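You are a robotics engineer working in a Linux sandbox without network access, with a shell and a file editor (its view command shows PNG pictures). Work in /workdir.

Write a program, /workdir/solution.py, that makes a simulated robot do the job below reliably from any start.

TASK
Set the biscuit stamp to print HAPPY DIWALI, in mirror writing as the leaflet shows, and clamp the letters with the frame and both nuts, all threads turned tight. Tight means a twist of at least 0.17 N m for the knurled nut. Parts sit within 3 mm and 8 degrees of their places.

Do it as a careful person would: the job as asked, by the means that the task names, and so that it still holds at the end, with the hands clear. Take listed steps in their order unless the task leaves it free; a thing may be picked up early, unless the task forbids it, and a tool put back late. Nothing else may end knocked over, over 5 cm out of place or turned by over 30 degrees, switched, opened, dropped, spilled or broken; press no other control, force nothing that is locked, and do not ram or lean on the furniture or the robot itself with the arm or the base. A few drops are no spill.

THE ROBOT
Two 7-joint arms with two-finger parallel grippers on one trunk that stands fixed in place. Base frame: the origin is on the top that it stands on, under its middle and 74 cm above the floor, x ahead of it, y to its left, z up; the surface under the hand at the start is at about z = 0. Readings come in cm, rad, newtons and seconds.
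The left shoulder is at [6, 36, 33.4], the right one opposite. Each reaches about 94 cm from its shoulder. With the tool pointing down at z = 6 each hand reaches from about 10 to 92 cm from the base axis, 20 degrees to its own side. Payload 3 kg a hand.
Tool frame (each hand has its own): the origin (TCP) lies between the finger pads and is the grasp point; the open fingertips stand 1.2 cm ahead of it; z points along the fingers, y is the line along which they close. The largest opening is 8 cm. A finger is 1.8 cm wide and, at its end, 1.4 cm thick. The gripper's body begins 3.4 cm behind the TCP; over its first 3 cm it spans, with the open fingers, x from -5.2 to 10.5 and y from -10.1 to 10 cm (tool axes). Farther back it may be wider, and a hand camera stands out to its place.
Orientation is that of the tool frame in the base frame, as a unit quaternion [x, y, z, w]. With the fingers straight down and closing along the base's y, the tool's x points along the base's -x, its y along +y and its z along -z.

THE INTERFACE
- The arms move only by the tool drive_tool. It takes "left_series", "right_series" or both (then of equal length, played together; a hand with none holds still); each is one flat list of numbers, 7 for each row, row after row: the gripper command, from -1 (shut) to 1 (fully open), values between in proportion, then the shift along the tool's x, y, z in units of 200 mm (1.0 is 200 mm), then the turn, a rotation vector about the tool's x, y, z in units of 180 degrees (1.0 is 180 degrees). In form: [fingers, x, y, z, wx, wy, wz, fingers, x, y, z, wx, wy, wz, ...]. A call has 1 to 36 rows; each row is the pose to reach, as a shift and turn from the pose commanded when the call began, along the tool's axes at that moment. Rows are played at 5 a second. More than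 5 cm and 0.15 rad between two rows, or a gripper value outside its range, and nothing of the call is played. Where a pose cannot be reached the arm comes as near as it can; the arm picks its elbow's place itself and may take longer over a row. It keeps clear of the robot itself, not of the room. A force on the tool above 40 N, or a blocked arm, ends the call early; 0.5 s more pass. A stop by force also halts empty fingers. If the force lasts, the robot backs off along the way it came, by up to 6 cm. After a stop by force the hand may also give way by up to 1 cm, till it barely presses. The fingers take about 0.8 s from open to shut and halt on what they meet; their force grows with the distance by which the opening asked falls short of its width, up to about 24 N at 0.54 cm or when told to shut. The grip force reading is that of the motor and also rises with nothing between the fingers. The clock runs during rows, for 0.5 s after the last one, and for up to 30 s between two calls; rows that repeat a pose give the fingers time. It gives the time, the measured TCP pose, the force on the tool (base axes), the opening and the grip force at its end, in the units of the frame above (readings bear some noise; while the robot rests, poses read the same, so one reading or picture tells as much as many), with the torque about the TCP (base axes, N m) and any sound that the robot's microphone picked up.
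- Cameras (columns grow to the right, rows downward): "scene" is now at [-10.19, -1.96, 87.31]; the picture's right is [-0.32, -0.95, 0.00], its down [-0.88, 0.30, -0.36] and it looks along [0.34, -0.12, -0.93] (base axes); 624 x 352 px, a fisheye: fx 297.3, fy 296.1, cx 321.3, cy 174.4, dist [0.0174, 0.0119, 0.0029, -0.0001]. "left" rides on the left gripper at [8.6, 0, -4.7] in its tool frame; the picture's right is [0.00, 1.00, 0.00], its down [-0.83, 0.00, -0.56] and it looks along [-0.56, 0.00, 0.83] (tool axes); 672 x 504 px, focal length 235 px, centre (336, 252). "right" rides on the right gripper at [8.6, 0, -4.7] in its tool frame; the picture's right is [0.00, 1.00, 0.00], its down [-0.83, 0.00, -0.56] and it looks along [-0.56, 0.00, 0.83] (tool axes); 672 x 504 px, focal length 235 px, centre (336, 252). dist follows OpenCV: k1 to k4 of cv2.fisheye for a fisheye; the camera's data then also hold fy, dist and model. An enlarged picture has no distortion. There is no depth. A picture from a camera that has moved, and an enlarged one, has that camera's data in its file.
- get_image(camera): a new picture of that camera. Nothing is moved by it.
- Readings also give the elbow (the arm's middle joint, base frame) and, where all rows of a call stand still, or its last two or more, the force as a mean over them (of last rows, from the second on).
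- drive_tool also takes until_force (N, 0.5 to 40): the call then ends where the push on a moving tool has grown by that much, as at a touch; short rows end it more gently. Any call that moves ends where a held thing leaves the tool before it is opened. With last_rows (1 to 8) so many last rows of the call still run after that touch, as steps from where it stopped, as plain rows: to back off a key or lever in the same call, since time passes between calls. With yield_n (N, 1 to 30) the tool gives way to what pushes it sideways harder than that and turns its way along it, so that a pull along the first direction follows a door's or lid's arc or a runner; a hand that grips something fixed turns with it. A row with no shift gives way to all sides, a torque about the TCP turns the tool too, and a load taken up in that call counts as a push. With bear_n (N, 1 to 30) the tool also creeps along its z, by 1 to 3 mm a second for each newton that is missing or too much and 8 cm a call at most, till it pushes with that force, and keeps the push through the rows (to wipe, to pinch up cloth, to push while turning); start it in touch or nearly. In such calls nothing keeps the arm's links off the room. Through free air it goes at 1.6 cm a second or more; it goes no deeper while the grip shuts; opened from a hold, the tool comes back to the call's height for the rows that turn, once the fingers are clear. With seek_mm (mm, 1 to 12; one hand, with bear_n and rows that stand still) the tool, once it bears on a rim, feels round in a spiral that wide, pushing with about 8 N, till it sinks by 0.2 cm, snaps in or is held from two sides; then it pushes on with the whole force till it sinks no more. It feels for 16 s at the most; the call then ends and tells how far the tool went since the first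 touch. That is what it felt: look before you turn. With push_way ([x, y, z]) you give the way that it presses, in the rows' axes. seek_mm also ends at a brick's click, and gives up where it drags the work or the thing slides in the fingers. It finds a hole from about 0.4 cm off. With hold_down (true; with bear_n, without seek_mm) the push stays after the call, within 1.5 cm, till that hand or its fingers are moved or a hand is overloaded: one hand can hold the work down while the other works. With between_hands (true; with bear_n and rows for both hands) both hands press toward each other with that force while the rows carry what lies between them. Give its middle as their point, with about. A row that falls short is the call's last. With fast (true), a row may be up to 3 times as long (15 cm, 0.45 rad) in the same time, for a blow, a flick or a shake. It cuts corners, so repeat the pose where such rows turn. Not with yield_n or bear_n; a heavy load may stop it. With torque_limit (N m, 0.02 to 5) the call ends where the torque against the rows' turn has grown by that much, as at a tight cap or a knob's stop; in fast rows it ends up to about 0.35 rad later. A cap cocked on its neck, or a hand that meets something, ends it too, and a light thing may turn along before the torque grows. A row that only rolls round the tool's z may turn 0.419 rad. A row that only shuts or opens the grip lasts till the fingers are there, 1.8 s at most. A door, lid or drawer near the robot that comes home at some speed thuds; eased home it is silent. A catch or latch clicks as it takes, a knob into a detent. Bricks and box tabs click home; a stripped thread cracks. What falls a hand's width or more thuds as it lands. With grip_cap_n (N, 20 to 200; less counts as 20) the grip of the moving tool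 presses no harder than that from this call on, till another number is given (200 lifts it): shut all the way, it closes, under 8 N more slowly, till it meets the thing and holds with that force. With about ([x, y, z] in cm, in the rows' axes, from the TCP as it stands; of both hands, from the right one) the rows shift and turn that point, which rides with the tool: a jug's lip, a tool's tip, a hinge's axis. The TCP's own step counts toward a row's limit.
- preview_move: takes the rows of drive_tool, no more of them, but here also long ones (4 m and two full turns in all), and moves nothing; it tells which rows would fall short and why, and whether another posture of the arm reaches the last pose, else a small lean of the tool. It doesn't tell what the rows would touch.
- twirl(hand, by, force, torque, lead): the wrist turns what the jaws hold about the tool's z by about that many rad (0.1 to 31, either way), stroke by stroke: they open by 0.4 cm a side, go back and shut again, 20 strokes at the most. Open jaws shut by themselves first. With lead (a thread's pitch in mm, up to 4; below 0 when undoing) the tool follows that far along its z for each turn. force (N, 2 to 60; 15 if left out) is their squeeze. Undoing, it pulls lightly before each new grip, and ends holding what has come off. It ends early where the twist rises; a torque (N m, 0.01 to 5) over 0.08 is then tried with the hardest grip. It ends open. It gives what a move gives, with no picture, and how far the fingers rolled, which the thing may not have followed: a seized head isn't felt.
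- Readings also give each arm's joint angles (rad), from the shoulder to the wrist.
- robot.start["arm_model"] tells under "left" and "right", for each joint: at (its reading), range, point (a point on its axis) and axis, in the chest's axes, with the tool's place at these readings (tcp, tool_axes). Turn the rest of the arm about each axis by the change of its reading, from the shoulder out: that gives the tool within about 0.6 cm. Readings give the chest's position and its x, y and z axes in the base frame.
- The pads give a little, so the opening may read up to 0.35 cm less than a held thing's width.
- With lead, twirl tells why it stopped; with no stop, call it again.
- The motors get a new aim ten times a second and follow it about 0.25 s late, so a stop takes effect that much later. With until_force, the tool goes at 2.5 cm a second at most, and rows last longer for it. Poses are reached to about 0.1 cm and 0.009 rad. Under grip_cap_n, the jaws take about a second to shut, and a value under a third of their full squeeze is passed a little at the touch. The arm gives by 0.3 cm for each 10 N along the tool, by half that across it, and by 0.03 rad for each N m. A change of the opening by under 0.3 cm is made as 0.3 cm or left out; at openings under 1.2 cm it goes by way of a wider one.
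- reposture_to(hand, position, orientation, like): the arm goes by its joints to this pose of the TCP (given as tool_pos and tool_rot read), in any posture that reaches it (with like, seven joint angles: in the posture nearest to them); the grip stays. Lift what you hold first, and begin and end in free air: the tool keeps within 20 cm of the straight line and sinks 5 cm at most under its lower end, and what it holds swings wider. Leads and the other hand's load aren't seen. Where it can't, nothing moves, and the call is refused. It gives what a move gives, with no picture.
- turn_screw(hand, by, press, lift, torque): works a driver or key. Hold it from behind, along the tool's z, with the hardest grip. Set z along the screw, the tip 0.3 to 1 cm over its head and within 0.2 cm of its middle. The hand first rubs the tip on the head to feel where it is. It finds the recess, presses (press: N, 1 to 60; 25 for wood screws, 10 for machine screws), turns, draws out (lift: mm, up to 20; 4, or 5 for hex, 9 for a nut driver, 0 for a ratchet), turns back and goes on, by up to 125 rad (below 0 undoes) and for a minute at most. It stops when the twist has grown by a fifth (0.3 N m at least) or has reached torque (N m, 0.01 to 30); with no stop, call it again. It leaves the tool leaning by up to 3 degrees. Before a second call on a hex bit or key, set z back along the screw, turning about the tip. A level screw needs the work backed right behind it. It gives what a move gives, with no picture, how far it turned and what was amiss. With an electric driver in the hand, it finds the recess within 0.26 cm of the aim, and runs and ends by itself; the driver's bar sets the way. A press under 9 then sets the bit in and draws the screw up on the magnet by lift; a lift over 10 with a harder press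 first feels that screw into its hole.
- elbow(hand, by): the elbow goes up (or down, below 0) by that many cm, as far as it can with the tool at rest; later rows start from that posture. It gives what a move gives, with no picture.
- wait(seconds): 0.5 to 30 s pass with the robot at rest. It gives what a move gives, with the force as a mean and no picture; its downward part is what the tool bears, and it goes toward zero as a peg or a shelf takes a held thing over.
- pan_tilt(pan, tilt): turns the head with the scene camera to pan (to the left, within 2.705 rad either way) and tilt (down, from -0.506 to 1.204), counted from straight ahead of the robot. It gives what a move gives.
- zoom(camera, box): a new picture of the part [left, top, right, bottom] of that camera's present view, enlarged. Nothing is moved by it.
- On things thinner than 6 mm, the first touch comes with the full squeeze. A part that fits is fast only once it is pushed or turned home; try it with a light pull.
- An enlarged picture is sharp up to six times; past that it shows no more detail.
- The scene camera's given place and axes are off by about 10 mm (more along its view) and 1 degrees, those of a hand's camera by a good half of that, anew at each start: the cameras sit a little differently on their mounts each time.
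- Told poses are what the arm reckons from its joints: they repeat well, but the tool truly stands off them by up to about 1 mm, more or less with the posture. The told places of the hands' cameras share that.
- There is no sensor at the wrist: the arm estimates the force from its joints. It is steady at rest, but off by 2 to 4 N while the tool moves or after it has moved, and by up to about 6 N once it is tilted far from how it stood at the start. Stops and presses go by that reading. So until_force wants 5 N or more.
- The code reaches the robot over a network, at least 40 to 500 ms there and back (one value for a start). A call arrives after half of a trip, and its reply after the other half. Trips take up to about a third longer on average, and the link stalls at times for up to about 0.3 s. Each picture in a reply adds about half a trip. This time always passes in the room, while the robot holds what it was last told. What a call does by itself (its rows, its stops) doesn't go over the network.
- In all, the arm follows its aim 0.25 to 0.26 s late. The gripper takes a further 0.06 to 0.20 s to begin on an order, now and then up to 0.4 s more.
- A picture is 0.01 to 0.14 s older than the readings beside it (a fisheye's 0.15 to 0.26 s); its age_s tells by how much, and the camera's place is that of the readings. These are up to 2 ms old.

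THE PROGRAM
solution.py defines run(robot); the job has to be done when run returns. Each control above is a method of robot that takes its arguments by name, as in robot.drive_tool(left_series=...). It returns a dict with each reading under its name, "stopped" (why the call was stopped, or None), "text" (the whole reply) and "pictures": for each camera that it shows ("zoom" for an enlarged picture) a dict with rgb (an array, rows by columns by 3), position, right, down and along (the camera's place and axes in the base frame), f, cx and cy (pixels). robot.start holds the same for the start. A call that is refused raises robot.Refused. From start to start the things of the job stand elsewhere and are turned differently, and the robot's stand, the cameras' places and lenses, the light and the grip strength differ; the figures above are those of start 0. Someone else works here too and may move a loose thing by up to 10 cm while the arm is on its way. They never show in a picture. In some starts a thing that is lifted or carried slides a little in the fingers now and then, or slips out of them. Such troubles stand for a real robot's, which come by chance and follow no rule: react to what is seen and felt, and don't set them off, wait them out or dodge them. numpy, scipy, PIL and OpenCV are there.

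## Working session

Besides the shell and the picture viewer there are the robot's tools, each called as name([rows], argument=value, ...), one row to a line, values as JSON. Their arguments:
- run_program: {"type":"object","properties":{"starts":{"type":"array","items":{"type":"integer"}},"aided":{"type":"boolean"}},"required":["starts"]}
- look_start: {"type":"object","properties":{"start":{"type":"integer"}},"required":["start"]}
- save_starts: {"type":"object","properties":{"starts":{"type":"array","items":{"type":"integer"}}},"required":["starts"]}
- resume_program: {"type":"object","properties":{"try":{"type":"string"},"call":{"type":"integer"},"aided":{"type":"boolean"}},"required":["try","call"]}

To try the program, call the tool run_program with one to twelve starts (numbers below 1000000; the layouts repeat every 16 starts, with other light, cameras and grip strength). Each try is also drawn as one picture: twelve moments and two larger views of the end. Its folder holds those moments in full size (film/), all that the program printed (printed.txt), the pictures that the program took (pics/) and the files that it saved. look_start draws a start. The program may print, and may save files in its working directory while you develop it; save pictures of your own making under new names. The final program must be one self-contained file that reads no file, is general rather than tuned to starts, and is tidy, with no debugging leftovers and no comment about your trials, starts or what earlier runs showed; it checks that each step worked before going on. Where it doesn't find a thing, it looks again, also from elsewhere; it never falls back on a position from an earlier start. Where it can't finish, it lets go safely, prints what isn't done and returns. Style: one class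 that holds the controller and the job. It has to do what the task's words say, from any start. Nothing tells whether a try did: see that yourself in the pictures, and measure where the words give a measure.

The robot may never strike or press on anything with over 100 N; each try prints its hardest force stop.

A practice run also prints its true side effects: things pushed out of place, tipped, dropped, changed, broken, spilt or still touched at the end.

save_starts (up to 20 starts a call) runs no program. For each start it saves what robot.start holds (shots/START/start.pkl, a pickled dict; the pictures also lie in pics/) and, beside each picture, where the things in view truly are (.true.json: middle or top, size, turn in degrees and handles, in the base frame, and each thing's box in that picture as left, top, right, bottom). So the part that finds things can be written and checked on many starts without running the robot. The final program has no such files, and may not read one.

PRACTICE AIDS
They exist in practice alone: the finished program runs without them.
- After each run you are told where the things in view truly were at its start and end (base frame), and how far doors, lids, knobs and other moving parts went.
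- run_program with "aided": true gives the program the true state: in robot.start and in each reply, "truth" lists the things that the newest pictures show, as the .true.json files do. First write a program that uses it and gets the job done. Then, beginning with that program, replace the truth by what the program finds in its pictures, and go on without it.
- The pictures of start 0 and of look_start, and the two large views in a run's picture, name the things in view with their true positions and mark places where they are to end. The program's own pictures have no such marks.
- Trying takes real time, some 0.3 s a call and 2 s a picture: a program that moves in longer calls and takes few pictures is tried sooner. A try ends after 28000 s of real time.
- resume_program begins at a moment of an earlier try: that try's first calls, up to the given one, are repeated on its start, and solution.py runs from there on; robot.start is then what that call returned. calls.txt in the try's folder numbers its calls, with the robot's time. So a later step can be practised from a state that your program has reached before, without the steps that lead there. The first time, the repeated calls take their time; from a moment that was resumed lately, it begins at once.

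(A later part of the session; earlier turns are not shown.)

run_program(starts=[0,2,6,9,11,12,13,14], aided=true)

```text
start 0: the program ran to its end; ended at 519 s after 442 calls; force stops 0; side effects: none; picture: runs/025_start0/film.png
truly, at the start (base frame, cm): stamp block middle [38.3, -1.8, 1.9], turned -90.0 degrees; letter h tile middle [37.4, 29.3, 1.6], turned -90.0 degrees; letter a tile middle [49.2, 2.1, 1.2], turned -8.0 degrees; letter p tile middle [30.5, 22.1, 1.6], turned -21.0 degrees; letter y tile middle [36.0, -21.6, 1.6], turned -90.0 degrees; letter d tile middle [26.2, -4.2, 1.2], turned 49.0 degrees; letter i tile middle [47.0, 28.2, 1.6], turned 136.0 degrees; letter a tile middle [37.4, 24.1, 1.6], turned -90.0 degrees; letter l tile middle [25.0, -38.0, 1.2], turned -32.0 degrees; letter i tile middle [48.3, 7.8, 1.2], turned 30.0 degrees; teal frame middle [23.9, -27.5, 1.7], turned -1.0 degrees; knurled nut middle [44.1, -29.2, 0.9], turned -140.0 degrees; letter e tile middle [43.6, 29.3, 1.6], turned -90.0 degrees; stamp leaflet middle [62.1, -1.2, 13.3], turned -89.0 degrees; letter tray middle [37.4, 24.1, 0.7], turned -90.0 degrees; frame tray middle [38.8, -23.8, 0.8], turned -90.0 degrees
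truly, at the end (base frame, cm): stamp block middle [38.3, -1.7, 1.9], turned -90.0 degrees; letter h tile middle [40.5, -5.2, 3.0], turned -90.0 degrees; letter a tile middle [36.1, -0.8, 3.0], turned -91.0 degrees; letter p tile middle [40.5, -1.7, 3.0], turned -91.0 degrees; letter p tile middle [40.5, 0.0, 3.0], turned -91.0 degrees; letter y tile middle [40.5, 1.8, 3.0], turned -91.0 degrees; letter d tile middle [36.0, -6.1, 3.0], turned -91.0 degrees; letter i tile middle [36.0, -4.3, 3.0], turned 90.0 degrees; letter w tile middle [36.1, -2.6, 3.0], turned -91.0 degrees; letter a tile middle [40.4, -3.5, 3.0], turned -90.0 degrees; letter l tile middle [36.1, 0.9, 3.0], turned -91.0 degrees; letter i tile middle [36.1, 2.7, 3.0], turned -90.0 degrees; teal frame middle [23.9, -27.5, 1.7], turned -1.0 degrees; knurled nut middle [44.1, -29.2, 0.9], turned -140.0 degrees; knurled nut middle [35.0, -30.1, 0.9], turned -152.0 degrees
While placing the L tile: the left arm can't get there.
While placing the frame: the left arm can't get there.
While placing the frame: the left arm can't get there.
While placing the frame: the left arm can't get there.
While placing the frame: the left arm can't get there.
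While placing the frame: the left arm can't get there.
While placing the frame: the left arm can't get there.
Not done: placing the frame, placing the nut, placing the nut, tightening a nut, tightening a nut.

start 2: the program ran to its end; ended at 219 s after 265 calls; force stops 0; side effects: stamp d is still touched; picture: runs/025_start2/film.png
truly, at the start (base frame, cm): stamp block middle [38.8, 4.1, 1.9], turned -83.0 degrees; letter h tile middle [38.8, 32.9, 1.6], turned -90.0 degrees; letter a tile middle [47.3, 26.7, 1.6], turned -26.0 degrees; letter p tile middle [49.0, 14.8, 1.2], turned 173.0 degrees; letter p tile middle [9.6, 19.8, 1.2], turned -71.0 degrees; letter d tile middle [33.0, 43.0, 1.2], turned 168.0 degrees; letter i tile middle [28.0, 6.4, 1.2], turned -117.0 degrees; letter a tile middle [38.8, 27.7, 1.6], turned -90.0 degrees; letter l tile middle [40.1, -31.3, 1.2], turned -6.0 degrees; letter i tile middle [29.4, 14.7, 1.2], turned 93.0 degrees; teal frame middle [44.8, -18.8, 2.3], turned -90.0 degrees; knurled nut middle [28.7, 0.3, 0.5], turned 0.0 degrees; knurled nut middle [29.6, -10.3, 0.9], turned 57.0 degrees; stamp leaflet middle [63.3, 8.2, 13.3], turned -90.0 degrees; letter e tile middle [45.0, 32.9, 1.6], turned -90.0 degrees; letter tray middle [38.8, 27.7, 0.7], turned -90.0 degrees
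truly, at the end (base frame, cm): stamp block middle [38.8, 4.1, 1.9], turned -83.0 degrees; letter h tile middle [41.5, 0.9, 3.0], turned -83.0 degrees; letter a tile middle [47.3, 26.7, 1.6], turned -26.0 degrees; letter p tile middle [41.1, 4.3, 3.0], turned -83.0 degrees; letter p tile middle [40.8, 6.0, 3.0], turned -83.0 degrees; letter y tile middle [40.7, 7.8, 3.0], turned -83.0 degrees; letter d tile middle [33.0, 42.5, 8.6], turned 170.0 degrees; letter i tile middle [28.0, 6.4, 1.2], turned -117.0 degrees; letter w tile middle [25.3, -26.9, 1.2], turned -73.0 degrees; letter a tile middle [41.3, 2.6, 3.0], turned -83.0 degrees; letter l tile middle [40.1, -31.3, 1.2], turned -6.0 degrees; letter i tile middle [29.4, 14.7, 1.2], turned 93.0 degrees; teal frame middle [44.8, -18.8, 2.3], turned -90.0 degrees; knurled nut middle [28.7, 0.3, 0.5], turned 0.0 degrees; knurled nut middle [29.6, -10.3, 0.9], turned 57.0 degrees; napkin middle [31.5, 54.3, 2.0], its own corners [[32.4, 55.7, 0.1], [21.8, 48.7, 0.3], [21.5, 58.3, 0.8], [31.9, 51.8, 5.4]], 19% lying open
While placing the D tile: the left arm can't get there.
While sorting things out: the left arm can't get there.
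While placing the D tile: the left arm can't get there.
While sorting things out: the left arm can't get there.
While placing the D tile: the left arm can't get there.
While sorting things out: the left arm can't get there.
While placing the D tile: the left arm can't get there.
While sorting things out: the left arm can't get there.
While placing the D tile: the left arm can't get there.
While sorting things out: the left arm can't get there.
While placing the D tile: the left arm can't get there.
While taking the hands away: the left arm can't get there.
While taking the hands away: the left arm can't get there.
While taking the hands away: the left arm can't get there.
While taking the hands away: the left arm can't get there.
While taking the hands away: the left arm can't get there.
While taking the hands away: the left arm can't get there.
Not done: placing the D tile, placing the I tile, placing the W tile, placing the A tile, placing the L tile, placing the I tile, checking the stamp, placing the frame, placing the nut, placing the nut, tightening a nut, tightening a nut.

start 6: the program ran to its end; ended at 645 s after 483 calls; force stops 0; side effects: none; picture: runs/025_start6/film.png
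truly, at the start (base frame, cm): stamp block middle [36.8, 5.2, 1.9], turned -90.0 degrees; letter h tile middle [40.0, 34.1, 1.6], turned -89.0 degrees; letter p tile middle [45.6, 12.2, 1.2], turned 60.0 degrees; letter y tile middle [36.0, -16.6, 1.6], turned -90.0 degrees; letter d tile middle [36.2, 35.6, 1.6], turned 169.0 degrees; letter a tile middle [40.1, 28.9, 1.6], turned -89.0 degrees; teal frame middle [32.6, -33.5, 1.7], turned -70.0 degrees; knurled nut middle [47.8, -13.7, 0.9], turned -145.0 degrees; stamp leaflet middle [63.3, 4.2, 13.3], turned -91.0 degrees; letter e tile middle [46.2, 34.2, 1.6], turned -89.0 degrees; letter tray middle [40.1, 28.9, 0.7], turned -89.0 degrees; frame tray middle [38.8, -18.8, 0.8], turned -90.0 degrees; letter t tile middle [36.0, -21.0, 1.6], turned -90.0 degrees; napkin middle [31.5, 54.3, 2.0], its own corners [[32.4, 55.7, 0.1], [21.8, 48.7, 0.3], [21.5, 58.3, 0.8], [31.9, 51.8, 5.4]], 19% lying open
truly, at the end (base frame, cm): stamp block middle [36.8, 5.6, 1.9], turned -90.0 degrees; letter h tile middle [39.0, 2.1, 3.0], turned -90.0 degrees; letter a tile middle [34.7, 6.5, 3.0], turned -90.0 degrees; letter p tile middle [39.1, 7.4, 3.0], turned -90.0 degrees; letter p tile middle [39.1, 5.7, 3.0], turned -90.0 degrees; letter y tile middle [39.1, 9.1, 3.0], turned -91.0 degrees; letter d tile middle [34.6, 1.2, 3.0], turned -90.0 degrees; letter i tile middle [34.6, 3.0, 3.0], turned 91.0 degrees; letter w tile middle [34.6, 4.8, 3.0], turned -90.0 degrees; letter a tile middle [39.0, 3.9, 3.0], turned -90.0 degrees; letter l tile middle [34.7, 8.2, 3.0], turned -90.0 degrees; letter i tile middle [34.6, 10.0, 3.0], turned 90.0 degrees; teal frame middle [36.9, 5.7, 3.1], turned -90.0 degrees;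 knurled nut middle [36.8, -1.6, 3.9], turned 56.0 degrees; knurled nut middle [9.0, -26.6, 0.5], turned -151.0 degrees
While placing the nut: the nut didn't go into its place.
While sorting things out: no room to put the nut down.
While placing the nut: the nut is out of reach.
While sorting things out: no room to put the nut down.
While placing the nut: the nut is out of reach.
While sorting things out: no room to put the nut down.
While placing the nut: the nut is out of reach.
While sorting things out: no room to put the nut down.
While placing the nut: the nut is out of reach.
While sorting things out: no room to put the nut down.
While placing the nut: the nut is out of reach.
While taking the hands away: no room to put the nut down.
While taking the hands away: no room to put the nut down.
While taking the hands away: no room to put the nut down.
Not done: placing the nut, tightening a nut, tightening a nut.

start 9: the program ran to its end; ended at 427 s after 328 calls; force stops 0; side effects: none; picture: runs/025_start9/film.png
truly, at the start (base frame, cm): stamp block middle [31.8, 0.2, 1.9], turned -90.0 degrees; letter h tile middle [33.8, 27.9, 1.6], turned -90.0 degrees; letter p tile middle [38.2, 36.9, 1.2], turned -161.0 degrees; letter y tile middle [31.0, -21.6, 1.6], turned -90.0 degrees; letter i tile middle [40.7, -8.6, 1.2], turned -47.0 degrees; letter w tile middle [17.6, -34.3, 1.2], turned 146.0 degrees; letter a tile middle [33.8, 22.7, 1.6], turned -90.0 degrees; letter l tile middle [41.2, 7.8, 1.2], turned -121.0 degrees; letter i tile middle [50.5, 27.3, 1.2], turned -105.0 degrees; teal frame middle [17.3, -20.8, 1.5], turned 110.0 degrees; knurled nut middle [21.3, -12.2, 0.5], turned -117.0 degrees; knurled nut middle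 [16.4, -39.0, 0.5], turned -166.0 degrees; stamp leaflet middle [56.3, 0.1, 13.3], turned -89.0 degrees; frame tray middle [33.8, -23.8, 0.8], turned -90.0 degrees; letter e tile middle [40.0, 27.9, 1.6], turned -90.0 degrees; letter t tile middle [31.0, -26.0, 1.6], turned -90.0 degrees
truly, at the end (base frame, cm): stamp block middle [31.8, 0.4, 1.9], turned -90.0 degrees; letter h tile middle [33.9, -3.1, 3.0], turned -90.0 degrees; letter a tile middle [21.3, 10.1, 1.2], turned 152.0 degrees; letter p tile middle [33.9, 0.4, 3.0], turned -90.0 degrees; letter p tile middle [34.0, 2.2, 3.0], turned -88.0 degrees; letter y tile middle [34.0, 3.9, 3.0], turned -90.0 degrees; letter d tile middle [29.5, -4.0, 3.0], turned -90.0 degrees; letter i tile middle [40.7, -8.6, 1.2], turned -47.0 degrees; letter w tile middle [17.6, -34.3, 1.2], turned 146.0 degrees; letter a tile middle [34.0, -1.4, 3.0], turned -90.0 degrees; letter l tile middle [41.2, 7.8, 1.2], turned -121.0 degrees; letter i tile middle [29.6, -2.3, 3.0], turned -89.0 degrees; teal frame middle [17.3, -20.8, 1.5], turned 110.0 degrees; knurled nut middle [21.3, -12.2, 0.5], turned -117.0 degrees
While placing the W tile: the left arm can't get there.
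While placing the W tile: the left arm can't get there.
While placing the W tile: the left arm can't get there.
While placing the W tile: the left arm can't get there.
While placing the W tile: the left arm can't get there.
While placing the W tile: the left arm can't get there.
Not done: placing the W tile, placing the A tile, placing the L tile, placing the I tile, placing the frame, placing the nut, placing the nut, tightening a nut, tightening a nut.

start 11: the program ran to its end; ended at 490 s after 389 calls; force stops 0; side effects: none; picture: runs/025_start11/film.png
truly, at the start (base frame, cm): stamp block middle [36.8, -4.8, 1.9], turned -90.0 degrees; letter a tile middle [46.9, 27.1, 1.6], turned -5.0 degrees; letter p tile middle [23.0, 8.0, 1.2], turned -157.0 degrees; letter p tile middle [40.5, 21.8, 1.6], turned -124.0 degrees; letter y tile middle [36.0, -26.6, 1.6], turned -90.0 degrees; letter d tile middle [29.5, -13.4, 1.2], turned -13.0 degrees; letter w tile middle [48.4, -10.9, 1.2], turned -112.0 degrees; letter a tile middle [38.8, 17.7, 1.6], turned 0.0 degrees; letter l tile middle [23.6, -41.1, 1.2], turned 171.0 degrees; teal frame middle [48.5, -39.0, 2.1], turned -179.0 degrees; knurled nut middle [26.8, -4.4, 0.5], turned 17.0 degrees; knurled nut middle [36.9, -38.0, 0.9], turned 117.0 degrees; letter t tile middle [36.0, -31.0, 1.6], turned -90.0 degrees; frame tray middle [38.8, -28.8, 0.8], turned -90.0 degrees; stamp leaflet middle [62.5, -5.9, 13.3], turned -92.0 degrees; letter tray middle [38.8, 17.7, 0.7], turned 0.0 degrees
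truly, at the end (base frame, cm): stamp block middle [36.8, -4.9, 1.9], turned -90.0 degrees; letter h tile middle [39.0, -8.5, 3.0], turned 90.0 degrees; letter a tile middle [34.6, -4.1, 3.0], turned -90.0 degrees; letter p tile middle [38.9, -3.2, 3.0], turned -90.0 degrees; letter p tile middle [39.0, -4.9, 3.0], turned -90.0 degrees; letter y tile middle [39.0, -1.4, 3.0], turned -90.0 degrees; letter d tile middle [34.6, -9.3, 3.0], turned -89.0 degrees; letter i tile middle [21.5, 24.1, 1.2], turned -2.0 degrees; letter w tile middle [34.5, -5.8, 3.0], turned -90.0 degrees; letter a tile middle [38.9, -6.7, 3.0], turned -90.0 degrees; letter l tile middle [23.6, -41.1, 1.2], turned 171.0 degrees; letter i tile middle [34.6, -7.6, 3.0], turned 90.0 degrees; teal frame middle [48.5, -39.0, 2.1], turned -179.0 degrees; knurled nut middle [26.8, -4.4, 0.5], turned 17.0 degrees; knurled nut middle [36.9, -38.0, 0.9], turned 117.0 degrees
While placing the L tile: the left arm can't get there.
While placing the L tile: the left arm can't get there.
While placing the L tile: the left arm can't get there.
While placing the L tile: the left arm can't get there.
While placing the L tile: the left arm can't get there.
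While placing the L tile: the left arm can't get there.
Not done: placing the L tile, placing the I tile, placing the frame, placing the nut, placing the nut, tightening a nut, tightening a nut.

start 12: the program ran to its end; ended at 905 s after 483 calls; force stops 0; side effects: none; picture: runs/025_start12/film.png
truly, at the start (base frame, cm): stamp block middle [37.9, -2.1, 1.9], turned -90.0 degrees; letter h tile middle [38.8, 22.9, 1.6], turned -90.0 degrees; letter a tile middle [55.3, 27.2, 1.2], turned 115.0 degrees; letter p tile middle [46.7, 18.4, 1.6], turned 24.0 degrees; letter p tile middle [16.4, 4.1, 1.2], turned -4.0 degrees; letter d tile middle [33.4, 31.9, 1.2], turned 146.0 degrees; letter i tile middle [60.9, 20.7, 1.2], turned -97.0 degrees; letter w tile middle [43.8, -14.8, 1.2], turned 124.0 degrees; letter l tile middle [59.3, -30.6, 1.2], turned 16.0 degrees; teal frame middle [23.5, -22.0, 1.6], turned 110.0 degrees; knurled nut middle [23.5, 3.8, 0.5], turned -61.0 degrees; stamp leaflet middle [62.0, -5.8, 13.3], turned -88.0 degrees; letter e tile middle [45.0, 22.9, 1.6], turned -90.0 degrees; napkin middle [31.5, 44.3, 2.0], its own corners [[32.4, 45.7, 0.1], [21.8, 38.7, 0.3], [21.5, 48.3, 0.8], [31.9, 41.8, 5.4]], 19% lying open; letter tray middle [38.8, 17.7, 0.7], turned -90.0 degrees; frame tray middle [38.8, -28.8, 0.8], turned -90.0 degrees
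truly, at the end (base frame, cm): stamp block middle [37.6, -2.0, 1.9], turned -91.0 degrees; letter h tile middle [39.8, -5.6, 3.0], turned -92.0 degrees; letter a tile middle [35.5, -1.1, 3.0], turned -91.0 degrees; letter p tile middle [39.9, -2.1, 3.0], turned -91.0 degrees; letter p tile middle [39.9, -0.3, 3.0], turned -91.0 degrees; letter y tile middle [39.9, 1.4, 3.0], turned -91.0 degrees; letter d tile middle [35.3, -6.4, 3.0], turned -91.0 degrees; letter i tile middle [35.4, -4.6, 3.0], turned -91.0 degrees; letter w tile middle [35.4, -2.9, 3.0], turned -91.0 degrees; letter a tile middle [39.8, -3.8, 3.0], turned -91.0 degrees; letter l tile middle [35.5, 0.6, 3.0], turned -91.0 degrees; letter i tile middle [35.6, 2.4, 3.0], turned -91.0 degrees; teal frame middle [37.6, -2.1, 3.1], turned 89.0 degrees; knurled nut middle [37.4, -9.2, 3.3], turned 21.0 degrees; knurled nut middle [37.8, 5.2, 3.3], turned 138.0 degrees
The stamp is set and clamped.

start 13: the program ran to its end; ended at 1303 s after 877 calls; force stops 0; side effects: none; picture: runs/025_start13/film.png
truly, at the start (base frame, cm): stamp block middle [31.8, 0.2, 1.9], turned -90.0 degrees; letter h tile middle [34.6, 29.3, 1.6], turned -90.0 degrees; letter p tile middle [13.1, 13.1, 1.2], turned 11.0 degrees; letter d tile middle [43.9, 19.0, 1.6], turned -98.0 degrees; letter i tile middle [16.9, 10.4, 1.2], turned -143.0 degrees; letter w tile middle [20.1, -23.9, 0.8], turned -2.0 degrees; letter a tile middle [34.6, 24.1, 1.6], turned -90.0 degrees; letter l tile middle [16.8, -29.8, 1.2], turned -70.0 degrees; letter i tile middle [42.1, 9.5, 1.2], turned 80.0 degrees; teal frame middle [39.8, -23.8, 2.3], turned -90.0 degrees; knurled nut middle [24.7, -14.7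, 0.9], turned 159.0 degrees; letter e tile middle [40.8, 29.3, 1.6], turned -90.0 degrees; letter tray middle [34.6, 24.1, 0.7], turned -90.0 degrees; stamp leaflet middle [57.4, 1.9, 13.3], turned -90.0 degrees; napkin middle [26.5, 49.3, 2.0], its own corners [[27.4, 50.7, 0.1], [16.8, 43.7, 0.3], [16.5, 53.3, 0.8], [26.9, 46.8, 5.4]], 19% lying open; frame tray middle [33.8, -23.8, 0.8], turned -90.0 degrees
truly, at the end (base frame, cm): stamp block middle [31.8, 0.2, 1.9], turned -90.0 degrees; letter h tile middle [33.9, -3.3, 3.0], turned -90.0 degrees; letter a tile middle [22.9, -7.5, 1.2], turned -163.0 degrees; letter p tile middle [34.0, 0.2, 3.0], turned -90.0 degrees; letter p tile middle [34.0, 2.0, 3.0], turned -89.0 degrees; letter y tile middle [34.0, 3.8, 3.0], turned -91.0 degrees; letter d tile middle [29.6, -4.2, 3.0], turned -90.0 degrees; letter i tile middle [29.6, -2.4, 3.0], turned -90.0 degrees; letter w tile middle [13.9, 20.9, 1.2], turned 7.0 degrees; letter a tile middle [34.0, -1.5, 3.0], turned -90.0 degrees; letter l tile middle [16.8, -29.8, 1.2], turned -70.0 degrees; letter i tile middle [42.1, 9.5, 1.2], turned 80.0 degrees; teal frame middle [39.8, -23.8, 2.3], turned -90.0 degrees; knurled nut middle [24.7, -14.7, 0.9], turned 159.0 degrees; knurled nut middle [34.0, -32.4, 0.9], turned -175.0 degrees
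While placing the W tile: the W tile can't be got hold of.
While placing the W tile: no room to put the tile down.
While sorting things out: no room to put the tile down.
While placing the W tile: no W tile is to be found.
While sorting things out: no room to put the tile down.
While placing the W tile: no W tile is to be found.
While sorting things out: no room to put the tile down.
While placing the W tile: no W tile is to be found.
While sorting things out: no room to put the tile down.
While placing the W tile: no W tile is to be found.
While taking the hands away: no room to put the tile down.
While taking the hands away: no room to put the tile down.
While taking the hands away: no room to put the tile down.
Not done: placing the W tile, placing the A tile, placing the L tile, placing the I tile, placing the frame, placing the nut, placing the nut, tightening a nut, tightening a nut.

start 14: the program ran to its end; ended at 548 s after 432 calls; force stops 0; side effects: none; picture: runs/025_start14/film.png
truly, at the start (base frame, cm): stamp block middle [31.8, -4.8, 1.9], turned -90.0 degrees; letter h tile middle [34.1, 23.0, 1.6], turned -90.0 degrees; letter a tile middle [27.0, 30.5, 1.2], turned -106.0 degrees; letter p tile middle [44.0, -2.0, 1.2], turned 141.0 degrees; letter p tile middle [21.6, -1.8, 1.2], turned 56.0 degrees; letter y tile middle [31.0, -26.6, 1.6], turned -90.0 degrees; letter d tile middle [14.9, 4.9, 1.2], turned 69.0 degrees; letter i tile middle [13.1, 8.7, 1.2], turned -100.0 degrees; letter w tile middle [15.0, -18.9, 1.2], turned -65.0 degrees; letter a tile middle [34.1, 17.8, 1.6], turned -90.0 degrees; letter l tile middle [25.0, -28.5, 1.6], turned 160.0 degrees; letter i tile middle [15.6, 29.4, 1.2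], turned 172.0 degrees; teal frame middle [41.2, -40.1, 2.0], turned 178.0 degrees; knurled nut middle [38.7, -36.7, 0.9], turned -171.0 degrees; knurled nut middle [22.8, -13.3, 0.5], turned 110.0 degrees; stamp leaflet middle [57.2, -6.3, 13.3], turned -91.0 degrees
truly, at the end (base frame, cm): stamp block middle [31.9, -4.9, 1.9], turned -90.0 degrees; letter h tile middle [34.1, -8.4, 3.0], turned -90.0 degrees; letter a tile middle [29.7, -4.0, 3.0], turned -90.0 degrees; letter p tile middle [34.1, -3.1, 3.0], turned -90.0 degrees; letter p tile middle [34.1, -4.8, 3.0], turned -90.0 degrees; letter y tile middle [34.1, -1.3, 3.0], turned -90.0 degrees; letter d tile middle [29.6, -9.2, 3.0], turned -90.0 degrees; letter i tile middle [29.7, -7.5, 3.0], turned 90.0 degrees; letter w tile middle [29.7, -5.7, 3.0], turned -91.0 degrees; letter a tile middle [34.1, -6.6, 3.0], turned -90.0 degrees; letter l tile middle [29.7, -2.2, 3.0], turned -90.0 degrees; letter i tile middle [15.6, 29.4, 1.2], turned 172.0 degrees; teal frame middle [41.2, -40.1, 2.0], turned 178.0 degrees; knurled nut middle [38.7, -36.7, 0.9], turned -171.0 degrees; knurled nut middle [22.8, -13.3, 0.5], turned 110.0 degrees
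While placing the I tile: the right arm can't get there.
While placing the I tile: the right arm can't get there.
While placing the I tile: the right arm can't get there.
While placing the I tile: the right arm can't get there.
While placing the I tile: the right arm can't get there.
While placing the I tile: the right arm can't get there.
Not done: placing the I tile, placing the frame, placing the nut, placing the nut, tightening a nut, tightening a nut.
```

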